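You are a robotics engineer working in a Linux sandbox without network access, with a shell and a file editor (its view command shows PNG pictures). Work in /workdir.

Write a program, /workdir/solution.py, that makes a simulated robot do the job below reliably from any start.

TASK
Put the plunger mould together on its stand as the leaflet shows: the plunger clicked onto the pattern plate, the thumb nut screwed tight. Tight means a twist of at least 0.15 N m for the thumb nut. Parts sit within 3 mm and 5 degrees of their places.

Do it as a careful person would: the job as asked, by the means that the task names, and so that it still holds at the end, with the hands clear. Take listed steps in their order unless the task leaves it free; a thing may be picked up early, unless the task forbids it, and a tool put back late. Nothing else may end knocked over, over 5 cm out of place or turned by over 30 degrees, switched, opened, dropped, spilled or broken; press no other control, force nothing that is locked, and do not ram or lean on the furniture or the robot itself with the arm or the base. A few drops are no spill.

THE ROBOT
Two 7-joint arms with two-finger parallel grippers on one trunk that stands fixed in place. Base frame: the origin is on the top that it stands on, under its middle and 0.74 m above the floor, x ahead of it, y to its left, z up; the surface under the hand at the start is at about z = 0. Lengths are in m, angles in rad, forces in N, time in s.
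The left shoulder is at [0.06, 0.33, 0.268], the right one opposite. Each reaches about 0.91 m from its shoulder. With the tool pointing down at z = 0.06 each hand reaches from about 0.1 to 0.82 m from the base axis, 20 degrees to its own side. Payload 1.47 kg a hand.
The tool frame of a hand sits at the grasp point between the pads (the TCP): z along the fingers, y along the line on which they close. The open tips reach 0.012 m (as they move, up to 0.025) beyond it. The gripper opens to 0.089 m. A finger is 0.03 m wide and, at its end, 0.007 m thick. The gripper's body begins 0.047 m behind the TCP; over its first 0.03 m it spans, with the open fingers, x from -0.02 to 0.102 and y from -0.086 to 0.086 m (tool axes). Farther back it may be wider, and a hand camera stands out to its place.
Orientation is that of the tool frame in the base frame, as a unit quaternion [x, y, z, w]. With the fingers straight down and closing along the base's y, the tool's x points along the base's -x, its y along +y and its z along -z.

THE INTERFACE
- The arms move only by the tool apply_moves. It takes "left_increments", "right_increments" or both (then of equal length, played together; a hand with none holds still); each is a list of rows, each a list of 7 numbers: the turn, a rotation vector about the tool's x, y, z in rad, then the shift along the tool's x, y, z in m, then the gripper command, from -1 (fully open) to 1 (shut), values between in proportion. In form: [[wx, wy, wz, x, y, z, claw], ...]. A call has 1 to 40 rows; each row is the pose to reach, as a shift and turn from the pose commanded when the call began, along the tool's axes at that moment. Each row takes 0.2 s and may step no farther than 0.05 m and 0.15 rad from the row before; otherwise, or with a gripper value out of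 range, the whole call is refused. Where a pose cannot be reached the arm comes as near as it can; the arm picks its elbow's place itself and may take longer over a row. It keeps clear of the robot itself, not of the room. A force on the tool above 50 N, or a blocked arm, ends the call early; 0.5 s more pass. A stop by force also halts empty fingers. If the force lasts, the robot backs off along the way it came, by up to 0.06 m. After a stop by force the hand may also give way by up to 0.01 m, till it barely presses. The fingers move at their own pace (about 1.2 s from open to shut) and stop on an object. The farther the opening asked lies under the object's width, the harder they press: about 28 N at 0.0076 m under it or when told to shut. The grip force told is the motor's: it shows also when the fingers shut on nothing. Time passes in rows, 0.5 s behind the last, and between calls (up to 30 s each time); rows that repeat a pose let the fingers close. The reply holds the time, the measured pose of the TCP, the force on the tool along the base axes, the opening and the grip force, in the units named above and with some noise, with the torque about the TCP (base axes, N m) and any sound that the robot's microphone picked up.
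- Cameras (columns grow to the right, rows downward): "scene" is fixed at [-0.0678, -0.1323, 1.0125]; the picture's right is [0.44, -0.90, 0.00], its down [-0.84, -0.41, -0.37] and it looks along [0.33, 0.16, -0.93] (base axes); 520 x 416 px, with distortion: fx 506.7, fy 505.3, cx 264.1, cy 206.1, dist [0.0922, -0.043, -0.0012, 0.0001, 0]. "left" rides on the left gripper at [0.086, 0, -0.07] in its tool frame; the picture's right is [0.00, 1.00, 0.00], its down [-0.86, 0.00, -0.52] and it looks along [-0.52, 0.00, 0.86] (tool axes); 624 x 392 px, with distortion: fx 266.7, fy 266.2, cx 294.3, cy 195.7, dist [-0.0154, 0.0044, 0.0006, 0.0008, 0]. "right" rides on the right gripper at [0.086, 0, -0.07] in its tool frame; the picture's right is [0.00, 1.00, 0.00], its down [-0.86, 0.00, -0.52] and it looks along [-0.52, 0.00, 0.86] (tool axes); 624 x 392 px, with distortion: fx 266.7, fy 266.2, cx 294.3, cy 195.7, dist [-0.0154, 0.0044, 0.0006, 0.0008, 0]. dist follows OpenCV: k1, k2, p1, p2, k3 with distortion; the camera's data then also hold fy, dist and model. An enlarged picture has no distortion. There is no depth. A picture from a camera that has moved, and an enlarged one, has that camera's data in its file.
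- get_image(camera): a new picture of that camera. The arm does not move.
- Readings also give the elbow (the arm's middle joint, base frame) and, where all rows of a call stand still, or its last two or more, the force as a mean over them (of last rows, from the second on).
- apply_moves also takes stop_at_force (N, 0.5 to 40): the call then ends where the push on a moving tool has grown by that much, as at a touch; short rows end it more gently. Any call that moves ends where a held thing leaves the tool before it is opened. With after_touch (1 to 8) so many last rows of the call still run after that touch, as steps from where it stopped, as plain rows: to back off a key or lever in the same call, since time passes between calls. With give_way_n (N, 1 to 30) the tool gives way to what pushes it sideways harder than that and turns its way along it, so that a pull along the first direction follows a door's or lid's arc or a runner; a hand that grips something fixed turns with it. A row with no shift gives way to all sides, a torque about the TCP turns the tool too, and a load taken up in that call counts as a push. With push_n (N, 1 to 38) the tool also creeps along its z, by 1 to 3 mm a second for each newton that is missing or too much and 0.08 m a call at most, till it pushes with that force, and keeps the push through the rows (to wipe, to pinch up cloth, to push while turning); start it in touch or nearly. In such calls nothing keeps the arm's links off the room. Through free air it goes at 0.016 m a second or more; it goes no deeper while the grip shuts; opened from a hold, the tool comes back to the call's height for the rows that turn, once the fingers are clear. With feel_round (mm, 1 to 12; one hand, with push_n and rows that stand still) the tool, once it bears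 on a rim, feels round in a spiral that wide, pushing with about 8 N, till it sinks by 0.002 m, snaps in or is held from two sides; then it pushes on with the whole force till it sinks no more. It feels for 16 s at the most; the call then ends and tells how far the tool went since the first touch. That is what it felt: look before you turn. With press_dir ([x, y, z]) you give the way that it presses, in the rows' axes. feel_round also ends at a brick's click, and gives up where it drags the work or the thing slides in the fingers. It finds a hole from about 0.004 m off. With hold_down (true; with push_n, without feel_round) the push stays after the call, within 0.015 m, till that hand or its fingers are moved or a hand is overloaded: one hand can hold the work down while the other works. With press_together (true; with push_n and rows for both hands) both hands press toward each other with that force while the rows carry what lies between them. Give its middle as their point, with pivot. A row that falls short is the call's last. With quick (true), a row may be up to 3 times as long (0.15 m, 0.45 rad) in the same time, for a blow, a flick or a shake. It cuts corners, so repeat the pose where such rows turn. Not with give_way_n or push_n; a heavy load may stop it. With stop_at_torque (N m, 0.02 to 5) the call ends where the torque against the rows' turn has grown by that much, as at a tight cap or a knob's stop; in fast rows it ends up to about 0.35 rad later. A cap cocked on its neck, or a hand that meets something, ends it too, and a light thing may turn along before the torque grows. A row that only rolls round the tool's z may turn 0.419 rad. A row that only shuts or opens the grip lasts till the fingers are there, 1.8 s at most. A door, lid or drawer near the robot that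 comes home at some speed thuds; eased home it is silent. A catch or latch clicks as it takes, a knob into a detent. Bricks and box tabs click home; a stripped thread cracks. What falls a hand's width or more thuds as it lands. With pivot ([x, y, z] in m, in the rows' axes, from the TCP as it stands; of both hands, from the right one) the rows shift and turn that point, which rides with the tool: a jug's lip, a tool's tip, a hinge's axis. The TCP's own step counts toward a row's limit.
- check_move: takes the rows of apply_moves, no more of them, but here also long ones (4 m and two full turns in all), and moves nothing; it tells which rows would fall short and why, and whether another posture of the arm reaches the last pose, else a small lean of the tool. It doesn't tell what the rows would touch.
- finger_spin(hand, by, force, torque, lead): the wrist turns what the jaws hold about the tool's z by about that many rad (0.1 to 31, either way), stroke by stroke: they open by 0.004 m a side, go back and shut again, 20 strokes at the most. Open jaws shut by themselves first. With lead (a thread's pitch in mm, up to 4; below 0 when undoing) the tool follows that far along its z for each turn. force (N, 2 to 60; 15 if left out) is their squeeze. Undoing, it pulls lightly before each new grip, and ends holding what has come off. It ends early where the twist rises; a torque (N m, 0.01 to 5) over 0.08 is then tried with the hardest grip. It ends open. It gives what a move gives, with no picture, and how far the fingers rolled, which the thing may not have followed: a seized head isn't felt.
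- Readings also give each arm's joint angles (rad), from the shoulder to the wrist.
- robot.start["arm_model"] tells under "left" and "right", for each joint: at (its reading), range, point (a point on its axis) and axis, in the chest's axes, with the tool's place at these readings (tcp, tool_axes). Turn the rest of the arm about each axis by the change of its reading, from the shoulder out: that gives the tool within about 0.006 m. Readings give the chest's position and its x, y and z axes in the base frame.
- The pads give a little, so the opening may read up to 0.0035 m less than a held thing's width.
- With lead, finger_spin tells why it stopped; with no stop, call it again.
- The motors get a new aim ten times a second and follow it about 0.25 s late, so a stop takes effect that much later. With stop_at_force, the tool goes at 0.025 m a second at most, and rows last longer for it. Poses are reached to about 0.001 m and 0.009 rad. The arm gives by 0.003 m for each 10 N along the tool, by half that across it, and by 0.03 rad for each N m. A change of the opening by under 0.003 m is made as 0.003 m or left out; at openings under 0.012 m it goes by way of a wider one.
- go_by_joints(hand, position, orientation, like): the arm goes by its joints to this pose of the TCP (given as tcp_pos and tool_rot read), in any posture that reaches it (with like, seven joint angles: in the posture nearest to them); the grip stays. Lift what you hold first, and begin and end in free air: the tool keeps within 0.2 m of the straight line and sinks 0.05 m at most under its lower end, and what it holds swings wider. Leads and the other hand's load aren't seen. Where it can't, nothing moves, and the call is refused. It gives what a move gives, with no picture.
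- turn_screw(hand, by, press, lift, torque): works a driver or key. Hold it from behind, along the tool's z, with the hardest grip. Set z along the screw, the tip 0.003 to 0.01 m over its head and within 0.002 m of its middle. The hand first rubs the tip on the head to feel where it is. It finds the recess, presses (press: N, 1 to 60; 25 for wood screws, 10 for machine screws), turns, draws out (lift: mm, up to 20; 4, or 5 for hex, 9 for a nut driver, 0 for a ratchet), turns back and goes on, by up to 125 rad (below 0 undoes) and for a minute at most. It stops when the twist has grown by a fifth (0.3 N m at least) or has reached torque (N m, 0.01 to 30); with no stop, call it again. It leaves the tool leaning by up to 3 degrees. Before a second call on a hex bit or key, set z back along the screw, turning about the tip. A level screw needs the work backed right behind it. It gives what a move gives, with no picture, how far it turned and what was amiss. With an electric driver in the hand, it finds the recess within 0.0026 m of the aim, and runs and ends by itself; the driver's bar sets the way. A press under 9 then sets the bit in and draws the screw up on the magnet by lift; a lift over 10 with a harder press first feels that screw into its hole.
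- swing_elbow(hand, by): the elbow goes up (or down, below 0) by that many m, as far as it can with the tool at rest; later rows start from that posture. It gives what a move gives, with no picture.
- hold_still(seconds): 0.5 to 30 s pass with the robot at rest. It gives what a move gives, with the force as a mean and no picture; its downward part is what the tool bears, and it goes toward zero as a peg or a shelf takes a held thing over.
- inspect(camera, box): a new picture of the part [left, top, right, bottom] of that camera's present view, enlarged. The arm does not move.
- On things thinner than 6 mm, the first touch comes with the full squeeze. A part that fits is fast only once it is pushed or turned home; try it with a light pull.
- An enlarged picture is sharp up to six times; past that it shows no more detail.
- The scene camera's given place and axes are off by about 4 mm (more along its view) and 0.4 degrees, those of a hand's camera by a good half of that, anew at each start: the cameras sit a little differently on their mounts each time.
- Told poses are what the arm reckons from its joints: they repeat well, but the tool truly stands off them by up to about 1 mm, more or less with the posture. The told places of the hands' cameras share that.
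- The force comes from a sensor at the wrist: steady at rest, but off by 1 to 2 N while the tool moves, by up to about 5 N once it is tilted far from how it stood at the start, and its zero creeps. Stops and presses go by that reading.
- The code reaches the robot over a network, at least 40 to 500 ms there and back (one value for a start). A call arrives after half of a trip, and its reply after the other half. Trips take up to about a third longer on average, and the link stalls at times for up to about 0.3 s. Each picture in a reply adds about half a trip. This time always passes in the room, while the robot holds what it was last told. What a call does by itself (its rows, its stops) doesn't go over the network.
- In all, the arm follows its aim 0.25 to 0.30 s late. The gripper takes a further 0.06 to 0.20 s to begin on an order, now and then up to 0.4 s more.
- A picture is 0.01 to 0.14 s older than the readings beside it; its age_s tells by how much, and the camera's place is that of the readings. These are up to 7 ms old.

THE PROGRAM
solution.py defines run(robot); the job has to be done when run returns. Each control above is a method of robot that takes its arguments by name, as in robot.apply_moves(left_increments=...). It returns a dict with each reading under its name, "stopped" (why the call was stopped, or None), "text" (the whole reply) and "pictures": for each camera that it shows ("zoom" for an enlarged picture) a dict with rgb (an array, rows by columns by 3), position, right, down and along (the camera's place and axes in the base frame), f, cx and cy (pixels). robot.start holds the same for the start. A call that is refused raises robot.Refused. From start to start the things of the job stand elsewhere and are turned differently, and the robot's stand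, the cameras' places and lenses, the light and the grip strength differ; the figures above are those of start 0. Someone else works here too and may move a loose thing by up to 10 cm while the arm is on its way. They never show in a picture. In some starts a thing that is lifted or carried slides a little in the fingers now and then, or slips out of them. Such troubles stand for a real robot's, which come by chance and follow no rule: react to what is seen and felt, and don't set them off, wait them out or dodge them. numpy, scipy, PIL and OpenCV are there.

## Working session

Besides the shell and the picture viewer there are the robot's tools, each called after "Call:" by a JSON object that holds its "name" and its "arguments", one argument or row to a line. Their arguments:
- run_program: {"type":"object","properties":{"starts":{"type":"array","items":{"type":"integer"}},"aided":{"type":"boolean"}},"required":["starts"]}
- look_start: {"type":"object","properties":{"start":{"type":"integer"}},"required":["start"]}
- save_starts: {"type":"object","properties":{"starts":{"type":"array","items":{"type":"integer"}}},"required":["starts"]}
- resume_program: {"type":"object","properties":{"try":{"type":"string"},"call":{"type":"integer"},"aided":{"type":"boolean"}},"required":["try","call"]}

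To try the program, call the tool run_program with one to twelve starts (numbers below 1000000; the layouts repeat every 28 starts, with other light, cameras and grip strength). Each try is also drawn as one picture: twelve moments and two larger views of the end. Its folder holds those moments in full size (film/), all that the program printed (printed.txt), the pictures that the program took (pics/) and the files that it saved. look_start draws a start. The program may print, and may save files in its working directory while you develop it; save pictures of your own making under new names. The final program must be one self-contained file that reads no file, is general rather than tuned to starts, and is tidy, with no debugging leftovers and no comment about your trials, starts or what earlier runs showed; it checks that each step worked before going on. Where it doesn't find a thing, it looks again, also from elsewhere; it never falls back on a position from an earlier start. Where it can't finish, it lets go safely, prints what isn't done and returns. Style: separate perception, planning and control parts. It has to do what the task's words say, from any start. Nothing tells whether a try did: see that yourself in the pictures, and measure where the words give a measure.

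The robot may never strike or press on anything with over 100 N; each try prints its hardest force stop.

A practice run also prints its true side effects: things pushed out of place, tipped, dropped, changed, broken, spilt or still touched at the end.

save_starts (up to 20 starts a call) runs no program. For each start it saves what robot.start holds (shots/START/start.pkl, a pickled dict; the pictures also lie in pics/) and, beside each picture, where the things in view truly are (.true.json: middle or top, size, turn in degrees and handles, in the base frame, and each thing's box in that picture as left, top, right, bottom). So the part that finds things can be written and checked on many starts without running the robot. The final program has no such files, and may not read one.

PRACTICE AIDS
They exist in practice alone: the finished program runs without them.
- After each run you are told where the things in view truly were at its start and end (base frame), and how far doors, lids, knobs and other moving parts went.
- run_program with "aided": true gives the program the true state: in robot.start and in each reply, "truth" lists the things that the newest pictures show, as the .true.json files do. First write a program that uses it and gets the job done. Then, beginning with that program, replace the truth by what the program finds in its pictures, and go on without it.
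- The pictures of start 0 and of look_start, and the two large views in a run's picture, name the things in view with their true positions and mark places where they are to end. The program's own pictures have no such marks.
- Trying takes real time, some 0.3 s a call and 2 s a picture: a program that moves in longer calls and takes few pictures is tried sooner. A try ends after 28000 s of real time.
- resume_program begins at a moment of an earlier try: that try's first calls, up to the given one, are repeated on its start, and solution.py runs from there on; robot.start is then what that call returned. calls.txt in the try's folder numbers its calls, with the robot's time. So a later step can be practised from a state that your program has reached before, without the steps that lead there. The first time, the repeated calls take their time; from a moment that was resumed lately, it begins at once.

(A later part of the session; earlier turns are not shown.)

```bash
cd /workdir && cat src/30_kin.py; cat hooks.py; cat lg.sh; cat t_why2.py
```

```text
# =============================================================================
# Planning: the robot's body, the free room, paths and grips
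# =============================================================================

FULL_GAP = 0.089
STRETCHED = 0.7     # the elbow's angle below which the arm is too nearly straight to work
# Capsules (link, end, end, radius) of the right arm with all joints at zero, from its foot.
LINKS = (
    (0, (0, 0, .03), (0, 0, .16), .05), (1, (0, 0, .21), (0, 0, .267), .05),
    (2, (0, -.01, .267), (0, .06, .267), .05), (2, (0, .07, .3), (0, .07, .36), .047),
    (2, (0, .03, .38), (0, 0, .39), .047), (3, (0, 0, .43), (.0525, 0, .56), .047),
    (4, (.0525, -.035, .56), (.0525, -.065, .56), .045), (4, (.03, -.065, .59), (-.025, -.06, .65), .043),
    (4, (-.025, -.02, .665), (-.025, 0, .76), .042), (5, (-.025, -.03, .795), (-.025, -.06, .83), .037),
    (5, (-.025, -.06, .867), (-.025, -.06, .9035), .037), (6, (-.025, 0, .9035), (-.101, 0, .9035), .041),
    (6, (-.101, 0, .94), (-.101, 0, .975), .041))
# Balls (x, y, z, radius) of the gripper's body and camera in the tool frame.
HAND_BODY = (
    (0, 0, -.135, .043), (0, .045, -.165, .018), (0, -.045, -.165, .018),
    (0, .03, -.105, .032), (0, -.03, -.105, .032), (0, .035, -.068, .023), (0, -.035, -.068, .023),
    (0, 0, -.068, .023), (-.04, .015, -.102, .025), (-.04, -.015, -.102, .025),
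    (.05, 0, -.115, .02), (.072, 0, -.098, .02), (.09, 0, -.077, .027))
# Capsules (end, end, radius) of the mast between the arms.
MAST = (((0, 0, -.03), (0, 0, .02), .052), ((0, 0, .04), (0, 0, .09), .035), ((-.08, 0, .12), (-.08, 0, .12), .03),
        ((-.08, .012, .1), (.07, .012, .1), .017), ((-.08, -.012, .1), (.07, -.012, .1), .017),
        ((0, 0, .1), (-.12, 0, .7), .025), ((-.13, 0, .8), (-.13, 0, .8), .11))


def finger_reach(gap):
    """How far the fingertips reach beyond the TCP at an opening."""
    return np.sqrt(0.055 ** 2 - (gap / 2 - 0.0089) ** 2) - 0.03


def finger_balls(gap):
    """Balls (x, y, z, radius) of the fingers and their knuckles in the tool frame."""
    tip, half = finger_reach(gap), gap / 2
    one = [(x, half + .004, tip - back, .007) for x in (-.009, 0, .009) for back in (.007, .019)]
    one += [(x, half + .007, tip - .034, .011) for x in (-.006, .006)]
    one += [(0, half + .013, tip - .055, .018), (0, half + .022, tip - .076, .021)]
    return np.array(one + [(x, -y, z, r) for x, y, z, r in one])


class Chain:
    """The kinematics of one arm, and the balls that stand for its links."""

    def __init__(self, start, hand):
        model = start["arm_model"][hand]
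        chest = pose(np.transpose(start["chest axes"]), start["chest position"])
        self.limits = np.array(model["range"])
        self.limits[3, 0] = STRETCHED
        self.points = carry(chest, model["point"])
        self.axes = unit(np.array(model["axis"]) @ chest[:3, :3].T)
        tool = chest @ pose(np.transpose(model["tool_axes"]), model["tcp"])
        to_zero = self.frames(-np.array(model["at"]))
        self.points = carry(to_zero[:7], self.points[:, None])[:, 0]
        self.axes = np.einsum("kij,kj->ki", to_zero[:7, :3, :3], self.axes)
        self.tool_at_zero = to_zero[7] @ tool
        self.foot = self.points[0] * (1, 1, 0)
        self.sense = np.sign(self.axes[0, 2])
        balls = [(link, *(point * (1, self.sense, 1) + self.foot), radius) for link, a, b, radius in LINKS
                 for point in np.linspace(a, b, 1 + int(np.ceil(norm(np.subtract(a, b)) / 0.045)))]
        self.ball_links = np.array([ball[0] for ball in balls])
        self.link_balls = np.array([ball[1:] for ball in balls])

    def frames(self, joints):
        """How each link has moved away from its place at zero: (..., 8, 4, 4)."""
        skew = np.cross(np.eye(3), self.axes[:, None])
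        angle = joints[..., None, None]
        steps = np.zeros(joints.shape + (4, 4))
        steps[..., :3, :3] = np.eye(3) + np.sin(angle) * skew + (1 - np.cos(angle)) * (skew @ skew)
        steps[..., :3, 3] = self.points - (steps[..., :3, :3] @ self.points[..., None])[..., 0]
        steps[..., 3, 3] = 1
        frames = np.empty(joints.shape[:-1] + (8, 4, 4))
        frames[..., 0, :, :] = np.eye(4)
        for i in range(7):
            frames[..., i + 1, :, :] = frames[..., i, :, :] @ steps[..., i, :, :]
        return frames

    def tool(self, joints):
        return self.frames(joints)[..., 7, :, :] @ self.tool_at_zero

    def balls(self, joints, tool_balls):
        """Centres (..., n, 3) and radii (n) of the links' balls, followed by those given in the tool frame."""
        frames = self.frames(joints)
        own = frames[..., self.ball_links, :3, :]
        links = (own[..., :3] @ self.link_balls[:, :3, None])[..., 0] + own[..., 3]
        hand = carry(frames[..., 7, :, :] @ self.tool_at_zero, tool_balls[:, :3])
        return np.concatenate([links, hand], -2), np.r_[self.link_balls[:, 3], tool_balls[:, 3]]

    def slack(self, joints):
        """The least distance of any joint from its limits."""
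        return np.minimum(joints - self.limits[:, 0], self.limits[:, 1] - joints).min(-1)

    def solve(self, targets, joints, elbow=None, rounds=8):
        """Postures (n, 7) near the given ones that reach the targets, and whether they do.

        With elbow, the elbow is also drawn that far aside of the arm's upright plane.
        """
        joints = np.array(joints, float)
        aside = unit(np.cross(Z, self.wrist(targets) - self.foot))
        for i in range(rounds + 1):
            frames = self.frames(joints)
            tool = frames[:, 7] @ self.tool_at_zero
            points = (frames[:, :7, :3, :3] @ self.points[..., None])[..., 0] + frames[:, :7, :3, 3]
            axes = (frames[:, :7, :3, :3] @ self.axes[..., None])[..., 0]
            twist = np.cross(np.swapaxes(tool[:, :3, :3], 1, 2), np.swapaxes(targets[:, :3, :3], 1, 2)).sum(1) / 2
            miss = np.c_[place_of(targets) - place_of(tool), 0.3 * twist]
            if i == rounds:
                break
            rates = np.concatenate([np.cross(axes, place_of(tool)[:, None] - points), 0.3 * axes], -1)
            if elbow is not None and i < rounds - 4:
                swing = np.einsum("nkj,nj->nk", np.cross(axes, points[:, 3:4] - points), aside) * (np.arange(7) < 3)
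                rates = np.concatenate([rates, 0.5 * swing[..., None]], -1)
                miss = np.c_[miss, 0.5 * (elbow - np.sum((points[:, 3] - self.foot) * aside, -1))]
            gram = np.swapaxes(rates, 1, 2) @ rates + (2e-5 + 0.02 * np.sum(miss ** 2, -1))[:, None, None] * np.eye(miss.shape[1])
            step = (rates @ np.linalg.solve(gram, miss[..., None]))[..., 0]
            joints += step / np.maximum(1, np.abs(step).max(-1, keepdims=True) / 0.5)
        aligned = np.einsum("nij,nij->n", tool[:, :3, :3], targets[:, :3, :3]) > 2.9
        return joints, aligned & (norm(miss) < 5e-4)

    def wrist(self, targets):
        return place_of(targets) - 0.247 * axis_of(targets)

    def postures(self, targets, elbows=(0, -.07, .07, -.14, .14, -.2, .2)):
        """All sorts of postures for the targets: (index of the target, joints)."""
        offset = self.wrist(targets) - self.foot
        bearing = np.arctan2(offset[:, 1], offset[:, 0]) * self.sense
        bends = (1.1, -0.7) if axis_of(targets)[:, 2].max() > -0.8 else (1.1,)
        index, elbow, bend = np.array(list(itertools.product(range(len(targets)), elbows, bends))).T
        index = index.astype(int)
        seeds = np.zeros((len(index), 7))
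        seeds[:, 0], seeds[:, 3], seeds[:, 5] = bearing[index], 1.9, bend
        seeds[:, 1] = np.clip(2.5 * (norm(offset[index, :2]) - 0.38), -0.9, 0.9)
        seeds[:, 1] += 0.15 * np.sign(seeds[:, 1])
        roll = inverse(self.tool(seeds)) @ targets[index]
        seeds[:, 6] = self.sense * np.arctan2(roll[:, 1, 0] - roll[:, 0, 1], roll[:, 0, 0] + roll[:, 1, 1])
        joints, reached = self.solve(targets[index], seeds, elbow, rounds=18)
        joints = wrap(joints)
        return index[reached], joints[reached]

import pickle, time, traceback
np.set_printoptions(precision=1, suppress=True, linewidth=200)
NAMES={STAND:'mould stand',PLATE:'pattern plate',PLUNGER:'plunger',BARREL:'mould barrel',SPRING:'coil spring',COLLAR:'spring collar',HANDLE:'cross handle',NUT:'thumb nut',BLOCK:'peg block',TUB:'sealed corn starch tub'}
DEV={'truth':{},'t':0,'n':0,'rec':[],'log':[],'job':None}
def log(*a):
    DEV['log'].append(f"[{DEV['n']} {DEV['t']:.0f}] "+' '.join(map(str,a)))
def say(*a):
    log(*a); print(DEV['log'][-1])
_call=Rig.call
def call(self,control,**kw):
    DEV['n']+=1
    try: r=_call(self,control,**kw)
    except Trouble as e: say('REFUSED',control,e); raise
    DEV['t']=r.get('t',DEV['t'])
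    if 'truth' in r and control in('inspect','get_image'): DEV['truth']={t['name']:t for t in r['truth']}; DEV.setdefault('alltruth',{}).update(DEV['truth'])
    if control not in('inspect','get_image','hold_still'):
        h=kw.get('hand') or ('left' if 'left_increments' in kw else 'right'); a=self.arms[h]
        extra=[l for l in r['text'].split('\n') if l and not l.startswith(('t:','left_','right_','chest ','head pan','left joints allow','right joints allow','stops so','hardest'))]
        o={k:v for k,v in kw.items() if k in('stop_at_force','push_n','feel_round','stop_at_torque')}
        log(h[0],control[:5],len(kw.get(h+'_increments',[])),o or '','p',a.tool[:3,3]*1000,'F',a.force,'T',(a.torque*100).round(),'g',round(a.body.gap*1000,1),
            *([f"dq {np.abs(a.body.joints-kw['like']).max():.2f}"] if 'like' in kw else []),*[e[:150] for e in extra])
    return r
Rig.call=call
def plain(t): return (t.kind.name,t.frame) if t.kind.name!='finger' else ('finger',t.frame)
def spy(name):
    f=globals()[name]
    def g(picture,part,*a,**k):
        a+=tuple(k.values()); DEV['share']=None; out=f(picture,part,*a)
        ps=part if isinstance(part,list) else [part]
        DEV['rec'].append(dict(fn=name,n=DEV['n'],rgb=picture.rgb,position=picture.position,axes=picture.axes,focal=picture.focal,centre=picture.centre,
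            parts=[plain(p) for p in ps],args=[[plain(t) for t in x] if isinstance(x,list) else x for x in a],truth=DEV['truth'],islist=isinstance(part,list)))
        m=f"{name[8:]} {ps[-1].kind.name} share {DEV['share']:.2f}"
        if isinstance(out,Thing):
            m+=f" moved {(out.middle-part.middle)*1000} tilt {np.degrees(out.tilt):.1f}"
            t=DEV['truth'].get(NAMES.get(out.kind))
            if out.kind is SHANK and 'plunger' in DEV['truth']: m+=f" yawerr {wrap(np.degrees(out.yaw)-DEV['truth']['plunger']['yaw'],90):.0f}"
            if t: m+=f" err {(out.middle-t['centre'])*1000} truetilt {t['tilt']}"+(f" yawerr {wrap(np.degrees(out.yaw)-t['yaw'],180):.0f}" if out.kind.sides else '')
        elif out is not None:
            m+=f" moved {out*1000}"; t=DEV['truth'].get(NAMES.get(ps[-1].kind))
            if t: m+=f" err {(ps[-1].middle+out-t['centre'])*1000}"
        else: m+=' NONE'
        log(m); return out
    globals()[name]=g
_measure=measure
def measure(*a):
    r=_measure(*a); DEV['share']=r[1]; return r
for n in [n for n in list(globals()) if n.startswith('measure_')]: spy(n)
_transfer=Planner.transfer
def transfer(self,part):
    t=_transfer(self,part); log('PLAN',part.kind.name,t.pick.hand,t.grip.slant,f'{t.pick.cost:.1f} {t.drop.cost:.1f}','final' if t.final else t.drop.part.middle*1000); return t
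Planner.transfer=transfer
_tight=Planner.tightening
def tightening(self,y):
    h,t=_tight(self,y); log('PLAN hold',h.hand,f'{np.degrees(angle_between(axis_of(h.poses[-1]),-Z)):.0f} {h.cost:.1f} {t.cost:.1f} yaw {np.degrees(y):.0f} to {np.degrees(h.part.yaw):.0f}'); return h,t
Planner.tightening=tightening
_cs=colour_share
def colour_share(p,b,part):
    v=_cs(p,b,part); log('colour',part.kind.name,f'{v:.2f}'); return v
_wl=Planner.workload
def workload(self,st):
    n=len(DEV['log']); v=_wl(self,st); del DEV['log'][n:]; log('workload',st.middle*1000,f'{v:.1f}'); return v
Planner.workload=workload
_ts=Job.take_stock
def take_stock(self,views):
    _ts(self,views); T=DEV.get('alltruth',{}); m='STOCK'
    for k,n in NAMES.items():
        t={**self.world.loose,**self.world.mould}.get(k)
        if n in T and (k in self.world.loose or k is STAND or t is None):
            e=norm(t.middle-T[n]['centre'])*1000 if t else 999
            if e>6: m+=f" {k.name}: err {e:.0f} true {np.array(T[n]['centre'])*1000} tilt {T[n]['tilt']};"
    log(m)
Job.take_stock=take_stock
_init=Trouble.__init__
def init(self,*a): _init(self,*a); log('TROUBLE',*a)
Trouble.__init__=init
_run=run
def run(robot):
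    try: _run(robot)
    except Exception: say(traceback.format_exc()[-500:])
    finally:
        print('calls',DEV['n'],'t',DEV['t'],'cpu',round(time.process_time()))
        open('log.txt','w').write('\n'.join(DEV['log'])+'\n')
        for r in DEV['rec']: r['rgb']=cv2.imencode('.png',r['rgb'])[1]
        pickle.dump(DEV['rec'],open('rec.pkl','wb'))
#!/bin/bash
# lg.sh RUN from to
awk -v a=$2 -v b=$3 '{n=substr($1,2)+0} n>=a && n<=b' runs/$1/log.txt | sed "s/'stop_at_force'/sf/; s/'stop_at_torque'/st/; s/stopped in row/STOP/; s/ (\(left\|right\) hand)//; s/apply/ap/; s/  */ /g" | cut -c1-${4:-130}
from t_why import *
from collections import Counter
def trace(lines,travel_room,leg_rooms,now,roll):
    chain=travel_room.chain
    index,joints=chain.postures(lines[:,0]); best=(-1,-9,'noik')
    stops=[(room,lines[:,leg]+share*(lines[:,leg+1]-lines[:,leg])) for leg,room in enumerate(leg_rooms) for share in (1/3,2/3,1)]
    stops+=[(leg_rooms[-1],lines[:,-1]@turn(Z*a)) for a in np.linspace(0,roll,1+int(np.ceil(roll/.4)))[1:]]
    for i,q in zip(index,joints):
        if chain.slack(q)<.1: best=max(best,(0,chain.slack(q)/10-.01,'slack')); continue
        g=travel_room.travel_gap(q[None])[0]
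        if g<0: best=max(best,(0,g,'travel '+str(detail(travel_room,q)))); continue
        for n,(room,T) in enumerate(stops):
            q2,ok=chain.solve(T[i][None],q[None],rounds=5); st=joint_distance(q2[0],q); q=q2[0]
            a,b,c=room.gaps(q2)[:,0]
            if not ok[0]: best=max(best,(n+1,-1,'reach')); break
            if st>.45: best=max(best,(n+1,-.5,f'stride{st:.2f}')); break
            m=min(a,b+.002,c,(chain.slack(q)-.08)/10)
            if m<0: best=max(best,(n+1,m,str(detail(room,q)))); break
        else: best=(99,0,'ok')
    OUT.append(best); return []
OUT=[]
def why2(s,kind,seat=False):
    w,B,P=setup(s); part=w.loose[kind]
    for k in PARTS[:PARTS.index(kind)]: w.loose.pop(k); w.mould[k]=w.seated(k)
    print('##',s,kind.name,part.middle,np.degrees(part.tilt),[(t.kind.name,round(norm((t.middle-part.middle)[:2]),3)) for t in w.things() if 0<norm((t.middle-part.middle)[:2])<.13])
    sol.follow_lines=trace
    for h in HANDS:
        for grip in GRIPS[kind]:
            if abs(np.radians(abs(grip.slant))-part.rest)>1.1: continue
            P.part_sites(h,turns_of(part),grip.load(part),grip); b=OUT[-1]
            if b[0]>0 or b[1]>-.01: print(h,grip.slant,grip.by_ends*'E',b[0],round(b[1]*1000),b[2])
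if __name__=='__main__':
    for s,k in((2,PLATE),(10,PLATE),(3,SPRING),(22,HANDLE),(21,BARREL)): why2(s,k)
```

```bash
cd /workdir && grep -n "TROUBLE\|PLAN\|STOCK" runs/022_start3/log.txt | cut -d: -f2- | cut -c1-150 | head -70; ./lg.sh 022_start3 503 512 220
```

```text
[18 22] STOCK
[18 22] PLAN pattern plate left 0 0.2 3.8 final
[40 63] PLAN plunger left 47 1.5 2.5 [220. -60.  55.]
[68 110] PLAN plunger left 0 0.2 2.1 final
[96 149] PLAN barrel right 30 0.4 0.7 final
[124 204] PLAN spring right -15 0.2 0.6 [ 220. -100.    7.]
[144 235] TROUBLE no hand can take the spring
[168 282] STOCK peg block: err 8 true [212. 155.  14.] tilt 0;
[168 282] TROUBLE no hand can take the spring
[189 314] STOCK peg block: err 8 true [212. 155.  14.] tilt 0;
[189 314] PLAN spring left 30 2.3 0.4 [220.    0.   22.5]
[196 331] TROUBLE the spring is not where it was
[219 365] STOCK peg block: err 8 true [212. 155.  14.] tilt 0;
[219 365] TROUBLE no hand can take the spring
[242 400] STOCK peg block: err 8 true [212. 155.  14.] tilt 0;
[242 400] PLAN spring left 30 2.2 0.5 [220.    0.   22.5]
[247 411] TROUBLE the spring is not where it was
[269 443] STOCK peg block: err 8 true [212. 155.  14.] tilt 0;
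[269 443] TROUBLE no hand can take the spring
[294 484] STOCK peg block: err 8 true [212. 155.  14.] tilt 0;
[294 484] PLAN spring left 30 2.6 0.5 [220.    0.   22.5]
[300 498] TROUBLE the spring is not where it was
[324 536] STOCK peg block: err 9 true [212. 155.  14.] tilt 0;
[324 536] TROUBLE no hand can take the spring
[348 571] STOCK peg block: err 8 true [212. 155.  14.] tilt 0;
[348 571] PLAN spring left -65 2.9 2.5 [220.    0.   22.5]
[353 584] TROUBLE the spring is not where it was
[374 614] STOCK peg block: err 9 true [212. 155.  14.] tilt 0;
[374 614] TROUBLE no hand can take the spring
[402 657] STOCK peg block: err 8 true [212. 155.  14.] tilt 0;
[402 657] PLAN spring left -65 2.9 2.5 [220.    0.   22.5]
[423 697] PLAN spring right 0 0.2 1.0 final
[452 744] PLAN collar left 0 1.7 1.1 final
[477 785] PLAN handle left 0 0.3 1.1 final
[500 818] PLAN thumb nut right 30 4.7 1.3 [220.  -40.    9.5]
[509 833] TROUBLE the right arm falls short of a pose
[534 868] STOCK peg block: err 9 true [212. 155.  14.] tilt 0;
[534 868] PLAN thumb nut left 30 4.8 1.4 [220.  -40.    9.5]
[544 886] TROUBLE the left arm falls short of a pose
[565 915] STOCK peg block: err 8 true [212. 155.  14.] tilt 0;
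[565 915] PLAN thumb nut left 30 5.0 1.4 [220.  -40.    9.5]
[572 927] TROUBLE the left arm falls short of a pose
[593 956] STOCK peg block: err 8 true [212. 155.  14.] tilt 0;
[593 956] PLAN thumb nut left 30 4.9 1.4 [220.  -40.    9.5]
[602 972] TROUBLE the left arm falls short of a pose
[622 1000] STOCK peg block: err 8 true [212. 155.  14.] tilt 0;
[622 1000] PLAN thumb nut right 30 4.9 1.4 [220.  -40.    9.5]
[633 1020] TROUBLE the right arm falls short of a pose
[656 1054] STOCK peg block: err 9 true [212. 155.  14.] tilt 0;
[656 1054] PLAN thumb nut left 30 4.8 1.4 [220.  -40.    9.5]
[666 1072] TROUBLE the left arm falls short of a pose
[503 826] r go_by 0 p [312.1 -29.7 440.5] F [ 0.5 -0.6 0. ] T [10. 7. -1.] g 42.5 dq 0.00
[504 828] r go_by 0 p [288.3 194.2 305.3] F [ 0.5 -0.3 -0.2] T [ 6. 9. -3.] g 42.5 dq 0.04
[505 829] r go_by 0 p [194.7 328.3 90.7] F [ 0.7 -0.5 -0.3] T [ 6. 14. -6.] g 42.5 dq 0.06
[507 830] resting thumb nut share 0.84 moved [-0.2 -0.6 0.1] tilt 0.1 err [ 0.5 0. -0.4] truetilt 0
[507 830] colour thumb nut 0.95
[508 832] r ap 2 p [166.3 328.4 73.5] F [ 0.7 -0.5 0.1] T [ 9. 10. -4.] g 42.5 right hand out of reach, approached as far as the arm can: row 2 (row 2: the arm would meet the robot's body; short by 0.004 m and 0.0 rad)
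[509 833] r ap 11 {sf: 3.0} p [165.9 328.4 73.6] F [ 0.8 -0.7 0.1] T [12. 13. -7.] g 42.5 right hand out of reach, approached as far as the arm can: row 1 (row 1: the arm would meet the robot's body; short by 0.003 m and
[509 833] TROUBLE the right arm falls short of a pose
[510 834] l go_by 0 p [145.9 89.8 487. ] F [-0.2 0. 0.3] T [ 0. -4. 2.] g 38.4 dq 0.04
[511 836] l go_by 0 p [282.8 146. 521.6] F [-0.5 0.2 0.4] T [-4. -7. 4.] g 38.4 dq 0.01
[512 837] l go_by 0 p [380.1 284.4 551.2] F [-0.4 0.5 0.5] T [-8. -5. 3.] g 38.4 dq 0.01
```

```bash
cd /workdir && cat t_why.py | head -50; cat dev.py | head -60; cat t_plan.py; cat t_probe.py
```

```text
from t_plan import *
import sol
def detail(room,q):
    c,r=room.chain.balls(q[None],room.tool_balls); a,b=room.pairs
    d=(norm(c[:,a]-c[:,b])-r[a]-r[b]-room.pair_berths)[0]; links=np.r_[room.chain.ball_links,np.full(len(room.tool_balls),7)]
    i=d.argmin(); n=len(room.chain.ball_links)
    out={f'self{links[a[i]]}-{links[b[i]]}.{b[i]-n}':d[i]}
    cm,rm=c[0,room.moving],r[room.moving]
    D=norm(cm[:,None]-room.robot[:,:3])-rm[:,None]-room.robot[:,3]; i,j=np.unravel_index(D.argmin(),D.shape)
    out[f'robot{np.nonzero(room.moving)[0][i]-n}@{np.round(room.robot[j,:3],2)}']=D[i,j]
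    out['easel']=(room.table.easel_distance(cm)-rm).min()-.015
    out['edge']=min((dist+(0.01 if w else .2)-cm@nn-rm).min() for nn,dist,w in room.table.edges)
    g=room.gaps(q[None])[:,0]; out['things']=g[0]; out['top']=g[1]+.002; out['slack']=(room.chain.slack(q)-.15)/10
    k=min(out,key=out.get); return out[k],k
def why(s,kind,seat=False):
    w,B,P=setup(s); part=w.loose[kind]
    for k in PARTS[:PARTS.index(kind)]: w.loose.pop(k); w.mould[k]=w.seated(k)
    print('##',s,kind.name,part.middle,np.degrees(part.tilt))
    for h in HANDS:
        for grip in GRIPS[kind]:
            if abs(np.radians(abs(grip.slant))-part.rest)>1.1: continue
            load=grip.load(part); parts=turns_of(part); c=B[h].chain
            lines=np.array([line_to_part(p,p.frame@inverse(load.frame),.03) for p in parts])
            th=[t for t in w.things() if t.kind is not kind]
            res=[]
            for j,ld in((2,None),(0,load)):
                room=Room(c,w.table,th,grip.opening,ld); i,Q=c.postures(lines[:,j])
                res.append(max((detail(room,q) for q in Q),default=(-1,'noik')))
            if res[0][0]>-.04: print(h,grip.slant,*[f'| {v*1000:.0f} {k}' for v,k in res],'sites',len(P.part_sites(h,parts,load,grip)))
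if __name__=='__main__':
    for s,k in((2,PLATE),(10,PLATE),(3,SPRING),(3,NUT),(4,HANDLE),(14,HANDLE),(22,HANDLE),(18,NUT),(19,SPRING),(21,BARREL)): why(s,k)
from sol import *
import pickle,time,sys
np.set_printoptions(precision=3,suppress=True,linewidth=200)
def rballs(st,m):
    C=[];R=[]
    for h in HANDS:
        c=Chain(st,h); a,b=c.balls(np.array(m[h+'_joint angles']),np.r_[HAND_BODY,finger_balls(m[h+'_finger_gap'])]); C+=list(a);R+=list(b*1.1+.003)
        C.append(c.foot); R.append(.072)
    for a,b,r in MAST:
        for x in np.linspace(a,b,2+int(norm(np.subtract(a,b))/.02)): C.append(x);R.append(r+.005)
    return np.array(C),np.array(R)
def told(d): return Picture(d,pose(np.transpose([d['right'],d['down'],d['along']]),d['position']))
def views(s):
    st,out=pickle.load(open(f'sv/{s}.pkl','rb')); V=[]
    for hh in HANDS:
        ps=[(told(r['pictures'][h]),m) for h,r,m in out if h==hh]
        bal=white_balance([p for p,m in ps]); V+=[View(p,bal,rballs(st,m)) for p,m in ps]; V[-1].bal=bal
    T={}
    for r in [st]+[r for h,r,m in out]:
        for t in r['truth']: T[t['name']]=t
    return st,V,T
def classmap(v):
    im=v.picture.rgb//3
    for n,c in (('table',(120,100,60)),('floor',(0,0,200)),('grey',(230,230,230)),('dark or wood',(0,160,160)),('wood',(255,120,0)),('pink',(255,0,200)),('yellow',(255,255,0)),('green',(0,255,0))): im[v.masks[n]]=c
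    return im
def grid(ims,c,out='v/a.png'):
    ims=list(ims); ims+=[ims[0]*0]*(-len(ims)%c)
    cv2.imwrite(out,np.vstack([np.hstack(ims[i:i+c]) for i in range(0,len(ims),c)])[...,::-1])
NAMES={STAND:'mould stand',PLATE:'pattern plate',PLUNGER:'plunger',BARREL:'mould barrel',SPRING:'coil spring',COLLAR:'spring collar',HANDLE:'cross handle',NUT:'thumb nut',BLOCK:'peg block',TUB:'sealed corn starch tub'}
import json
def loadpic(f):
    p=json.load(open(f[:-4]+'.json')); p['rgb']=cv2.imread(f)[...,::-1].copy(); return p
def drawfit(pic,things,blockers=(),k=1.5,col=(255,0,0),im=None):
    if im is None: im=cv2.resize(pic.rgb,None,fx=k,fy=k,interpolation=cv2.INTER_CUBIC)
    for t in things:
        P,_=edges_of(t,pic.position); P=P[unobstructed(P,pic.position,list(things)+list(blockers))]
        for u in (pic.project(P)+.5)*k-.5:
            if abs(u).max()<4000: cv2.circle(im,tuple(np.round(u*8).astype(int)),8,col,-1,cv2.LINE_AA,3)
    return im
from dev import *
W=pickle.load(open('worlds.pkl','rb')); KN={k.name:k for k in NAMES}
def setup(s):
    st,out=pickle.load(open(f'sv/{s}.pkl','rb')); m=out[-1][2]
    edges,easel,F=W[s]; T={KN[n]:Thing(KN[n],f) for n,f in F.items()}
    w=World(Table(edges,easel),T,{STAND:T.pop(STAND)})
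    B={h:Body(Chain(st,h),np.array(m[h+'_joint angles']),.089) for h in HANDS}
    return w,B,Planner(B,w)
def goto(P,B,site):
    o=other(site.hand); msg=''
    for g in P.retreats(o,site.postures):
        if g is B[o].joints: break
        p=P.path(o,g)
        if p is not None: B[o].joints=g; msg+='w'; break
    else: msg+='NOWAY'
    p=P.path(site.hand,site.postures[0]); B[site.hand].joints=site.postures[0]
    return msg+('NOPATH' if p is None else str(len(p)))
def job(s,perturb=None):
    w,B,P=setup(s); t0=time.time(); msg=f'{s}:'
    if perturb: perturb(w)
    f=P.stand_shift()
    if f: msg+=f' STAND{f[1].hand[0]}{f[0].slant}({f[1].cost:.1f}){f[2]}'; w.shift_mould(f[2])
    for k in PARTS:
        for i in range(6):
            try: t=P.transfer(w.loose[k])
            except Trouble as e: msg+=f' !!{e}'; w.loose.pop(k); w.mould[k]=w.seated(k); break
            kk=t.pick.part.kind; b=B[t.pick.hand]; b.gap=t.grip.opening; a=goto(P,B,t.pick); b.load=Thing(kk,inverse(t.pick.poses[-1])@t.pick.part.frame); w.loose.pop(kk); msg+="*"*(kk is not k)
            a+='/'+goto(P,B,t.drop); b.load=None
            msg+=f" {k.name.split()[-1][:4] if i==0 else '>'}{t.pick.hand[0].upper()}{t.grip.slant}({t.pick.cost:.1f},{t.drop.cost:.1f};{a})"
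            if t.final: w.mould[k]=t.drop.part; b.joints=t.drop.postures[3]; break
            w.loose[kk]=t.drop.part
    try:
        h,t=P.tightening(w.mould[HANDLE].yaw); B[t.hand].gap=.042; B[h.hand].gap=.04; a=goto(P,B,t); a+='/'+goto(P,B,h); B[h.hand].joints=h.postures[-1]; B[h.hand].gap=.022; p=P.path(t.hand,t.postures[0])
        msg+=f" hold{h.hand[0].upper()}{np.degrees(angle_between(axis_of(h.poses[-1]),-Z)):.0f}{'u' if h.poses[-1][2,0]>0 else 'd'}({h.cost:.1f},{t.cost:.1f};{a},{'NOPATH' if p is None else len(p)})"
    except Trouble as e: msg+=f' !!{e}'
    print(msg,f'{time.time()-t0:.0f}s',flush=True)
if __name__=='__main__':
    for s in (map(int,sys.argv[1:]) if sys.argv[1:] else range(28)): job(s)
from dev import *
import re
st,out=pickle.load(open('runs/020_start0/probe.pkl','rb'))
C={h:Chain(st,h) for h in HANDS}
rows=[]
for o in out:
    m=re.search(r'\(row (\d+): ([^;]*); short by ([\d.]+) m',o['text'])
    h=o['hand']; c=C[h]
    k=int(m.group(1))-1-o['skip'] if m else len(o['poses']); why=m.group(2) if m else 'none'
    if k<1: continue
    q=o['joints'][h][None]; T0=c.tool(q[0]); d=inverse(T0)@o['poses'][0]
    for s in np.linspace(0,1,12)[1:]: q,ok=c.solve((T0@pose(Rotation.from_rotvec(rotation_vector(d)*s).as_matrix(),place_of(d)*s))[None],q)
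    for p in o['poses'][:k]: q,ok=c.solve(p[None],q)
    if not ok[0]: continue
    tb=np.vstack([HAND_BODY,finger_balls(o['gaps'][h])]); ce,ra=c.balls(q[0],tb)
    links=np.r_[c.ball_links,np.full(len(HAND_BODY),7),np.full(len(tb)-len(HAND_BODY),8)]
    oc=C[other(h)]; oce,ora=oc.balls(o['joints'][other(h)],np.vstack([HAND_BODY,finger_balls(o['gaps'][other(h)])]))
    def g(B,sel=links>=2,lab=None):
        D=norm(ce[sel,None]-B[:,:3])-ra[sel,None]-B[:,3]; i,j=np.unravel_index(D.argmin(),D.shape)
        return D.min(),int(np.nonzero(sel)[0][i]),int(links[sel][i]),ce[sel][i],j
    own=np.c_[ce,ra][links<=1]
    G={'mast':g(balls_along(MAST,.3)),'other':g(np.c_[oce,ora]),'own':g(own,links>=5),'ocol':g(balls_along([(oc.foot-Z*.1,oc.foot+.3*Z,0.001)],5))}
    rows.append((o['name'],why,G,links,k,len(c.ball_links)))
if __name__=='__main__':
  for name,key in (('otherfoot','ocol'),('mast','mast'),('ownfoot','own'),('hand','other')):
    print('==',name)
    for why in sorted({r[1] for r in rows if r[0]==name}):
        R=sorted([r for r in rows if r[0]==name and r[1]==why],key=lambda r:r[2][key][0])
        print(why[-22:],len(R),' '.join(f"{r[2][key][0]*1000:.0f}({r[2][key][2]}{'.'+str(r[2][key][1]-r[5]) if r[2][key][2]==7 else ''},z{r[2][key][3][2]*100:.0f}{',o'+str(links[r[2][key][4]]) if key=='other' else ''})" for r in R[:60]))
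```

```bash
cd /workdir && grep -n "out of reach" runs/022_start3/log.txt | sed 's/F \[.*out of reach, approached as far as the arm can//' | cut -c1-170; python t_pos.py 2>&1 | head -40; cat t_pos.py
```

```text
450:[508 832] r apply 2  p [166.3 328.4  73.5] : row 2 (row 2: the arm would meet the robot's body; short by 0.004 m and 0.0 rad)
451:[509 833] r apply 11 {'stop_at_force': 3.0} p [165.9 328.4  73.6] : row 1 (row 1: the arm would meet the robot's body; short by 0.003 m and 0.0 rad)
480:[543 885] l apply 2  p [166.8 327.7  73.4] : row 2 (row 2: the arm would meet the robot's body; short by 0.005 m and 0.0 rad)
481:[544 886] l apply 11 {'stop_at_force': 3.0} p [165.6 327.6  65.5] : row 3 (row 3: the arm would meet the robot's body; short by 0.004 m and 0.0 rad)
503:[571 926] l apply 2  p [166.9 327.6  73.8] : row 2 (row 2: the arm would meet the robot's body; short by 0.005 m and 0.0 rad)
504:[572 927] l apply 11 {'stop_at_force': 3.0} p [165.8 327.6  64.9] : row 4 (row 4: the arm would meet the robot's body; short by 0.007 m and 0.0 rad)
528:[601 971] l apply 2  p [166.5 328.3  72.4] : row 2 (row 2: the arm would meet the robot's body; short by 0.004 m and 0.0 rad)
529:[602 972] l apply 11 {'stop_at_force': 3.0} p [166.2 328.4  71.7] : row 2 (row 2: the arm would meet the robot's body; short by 0.006 m and 0.0 rad)
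554:[632 1019] r apply 2  p [166.7 328.   73.4] : row 2 (row 2: the arm would meet the robot's body; short by 0.005 m and 0.0 rad)
555:[633 1020] r apply 11 {'stop_at_force': 3.0} p [165.2 328.2  69. ] : row 2 (row 2: the arm would meet the robot's body; short by 0.003 m and 0.0 rad)
582:[665 1071] l apply 2  p [166.4 328.3  73.1] : row 2 (row 2: the arm would meet the robot's body; short by 0.004 m and 0.0 rad)
583:[666 1072] l apply 11 {'stop_at_force': 3.0} p [166.4 328.2  73. ] : row 1 (row 1: the arm would meet the robot's body; short by 0.003 m and 0.0 rad)
 0: plunger(0.15,0.20|L0.155) handle(0.22,-0.28|R0.170)
 1: nut(0.06,-0.13|M0.146) collar(0.17,-0.23|R0.145) plunger(0.12,0.14|M0.191) handle(0.24,-0.35|R0.177) spring(0.12,-0.02|M0.124)
 2: plate(0.16,0.30|L0.104) barrel(0.14,0.20|L0.152)
 3: tub(0.21,-0.36|R0.155) nut(0.16,0.33|L0.098) stand(0.10,0.06|M0.115)
 4: plate(0.13,0.01|M0.126) handle(0.18,-0.32|R0.122) spring(0.23,-0.30|R0.173)
 5: collar(0.18,-0.20|R0.173) spring(0.14,-0.25|R0.110)
 6: tub(0.21,-0.35|R0.153) nut(0.22,0.36|L0.161) collar(0.23,0.27|L0.180)
 7: tub(0.21,-0.43|R0.179) collar(0.12,-0.06|M0.136) handle(0.09,0.12|M0.149)
 8: tub(0.21,-0.35|R0.154) nut(0.17,0.33|L0.107) collar(0.14,0.23|L0.128)
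 9: tub(0.21,-0.35|R0.156) collar(0.05,0.08|M0.091) stand(0.18,0.28|L0.129)
10: plate(0.15,0.27|L0.109)
11: plate(0.15,0.24|L0.122)
12: plunger(0.24,0.27|L0.189)
13: nut(0.14,-0.03|M0.140) handle(0.22,-0.32|R0.158) barrel(0.14,0.19|L0.163)
14: nut(0.20,-0.45|R0.184) handle(0.20,-0.36|R0.139)
15: plate(0.20,0.29|L0.150)
16: tub(0.21,-0.35|R0.152) nut(0.12,0.05|M0.129) handle(-0.02,0.13|M0.131) spring(0.05,0.15|M0.161)
17: collar(0.18,-0.18|R0.189) plunger(0.10,-0.10|M0.141)
18: plate(0.04,0.18|L0.149) nut(0.16,-0.33|R0.103) collar(0.11,-0.17|R0.168) barrel(0.09,-0.07|M0.116)
19: tub(0.22,-0.35|R0.160) spring(0.07,0.23|L0.105) stand(0.22,0.26|L0.175)
20: collar(0.09,-0.11|M0.142) barrel(0.21,0.30|L0.153) stand(0.13,-0.01|M0.130)
21: collar(0.06,-0.08|M0.097) barrel(0.04,0.23|L0.105) stand(0.22,0.37|L0.163)
22: handle(0.17,-0.35|R0.113) stand(0.14,-0.18|R0.169)
23: plunger(0.08,0.19|L0.139) barrel(0.13,0.04|M0.137) spring(0.16,-0.16|R0.198)
24: plate(0.10,-0.10|M0.139) plunger(0.16,0.25|L0.132)
25: plate(0.06,0.07|M0.091) handle(0.23,-0.26|R0.185) barrel(0.11,-0.06|M0.125) stand(0.14,0.15|L0.197)
26: collar(0.21,-0.34|R0.147) spring(0.10,-0.10|M0.146)
27: tub(0.21,-0.42|R0.177) collar(0.08,0.06|M0.099) handle(0.21,0.25|L0.173)
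from t_plan import *
for s in range(28):
    w,B,P=setup(s)
    msg=f'{s:2d}:'
    for k,t in {**w.loose,**w.mould}.items():
        m=t.middle; d=[norm((m-f)[:2]) for f in ((.06,.33,0),(.06,-.33,0),(0,0,0))]
        if min(d[:2])<.2 or d[2]<.15: msg+=f" {k.name.split()[-1]}({m[0]:.2f},{m[1]:.2f}|{'LRM'[np.argmin(d)]}{min(d):.3f})"
    print(msg)
```

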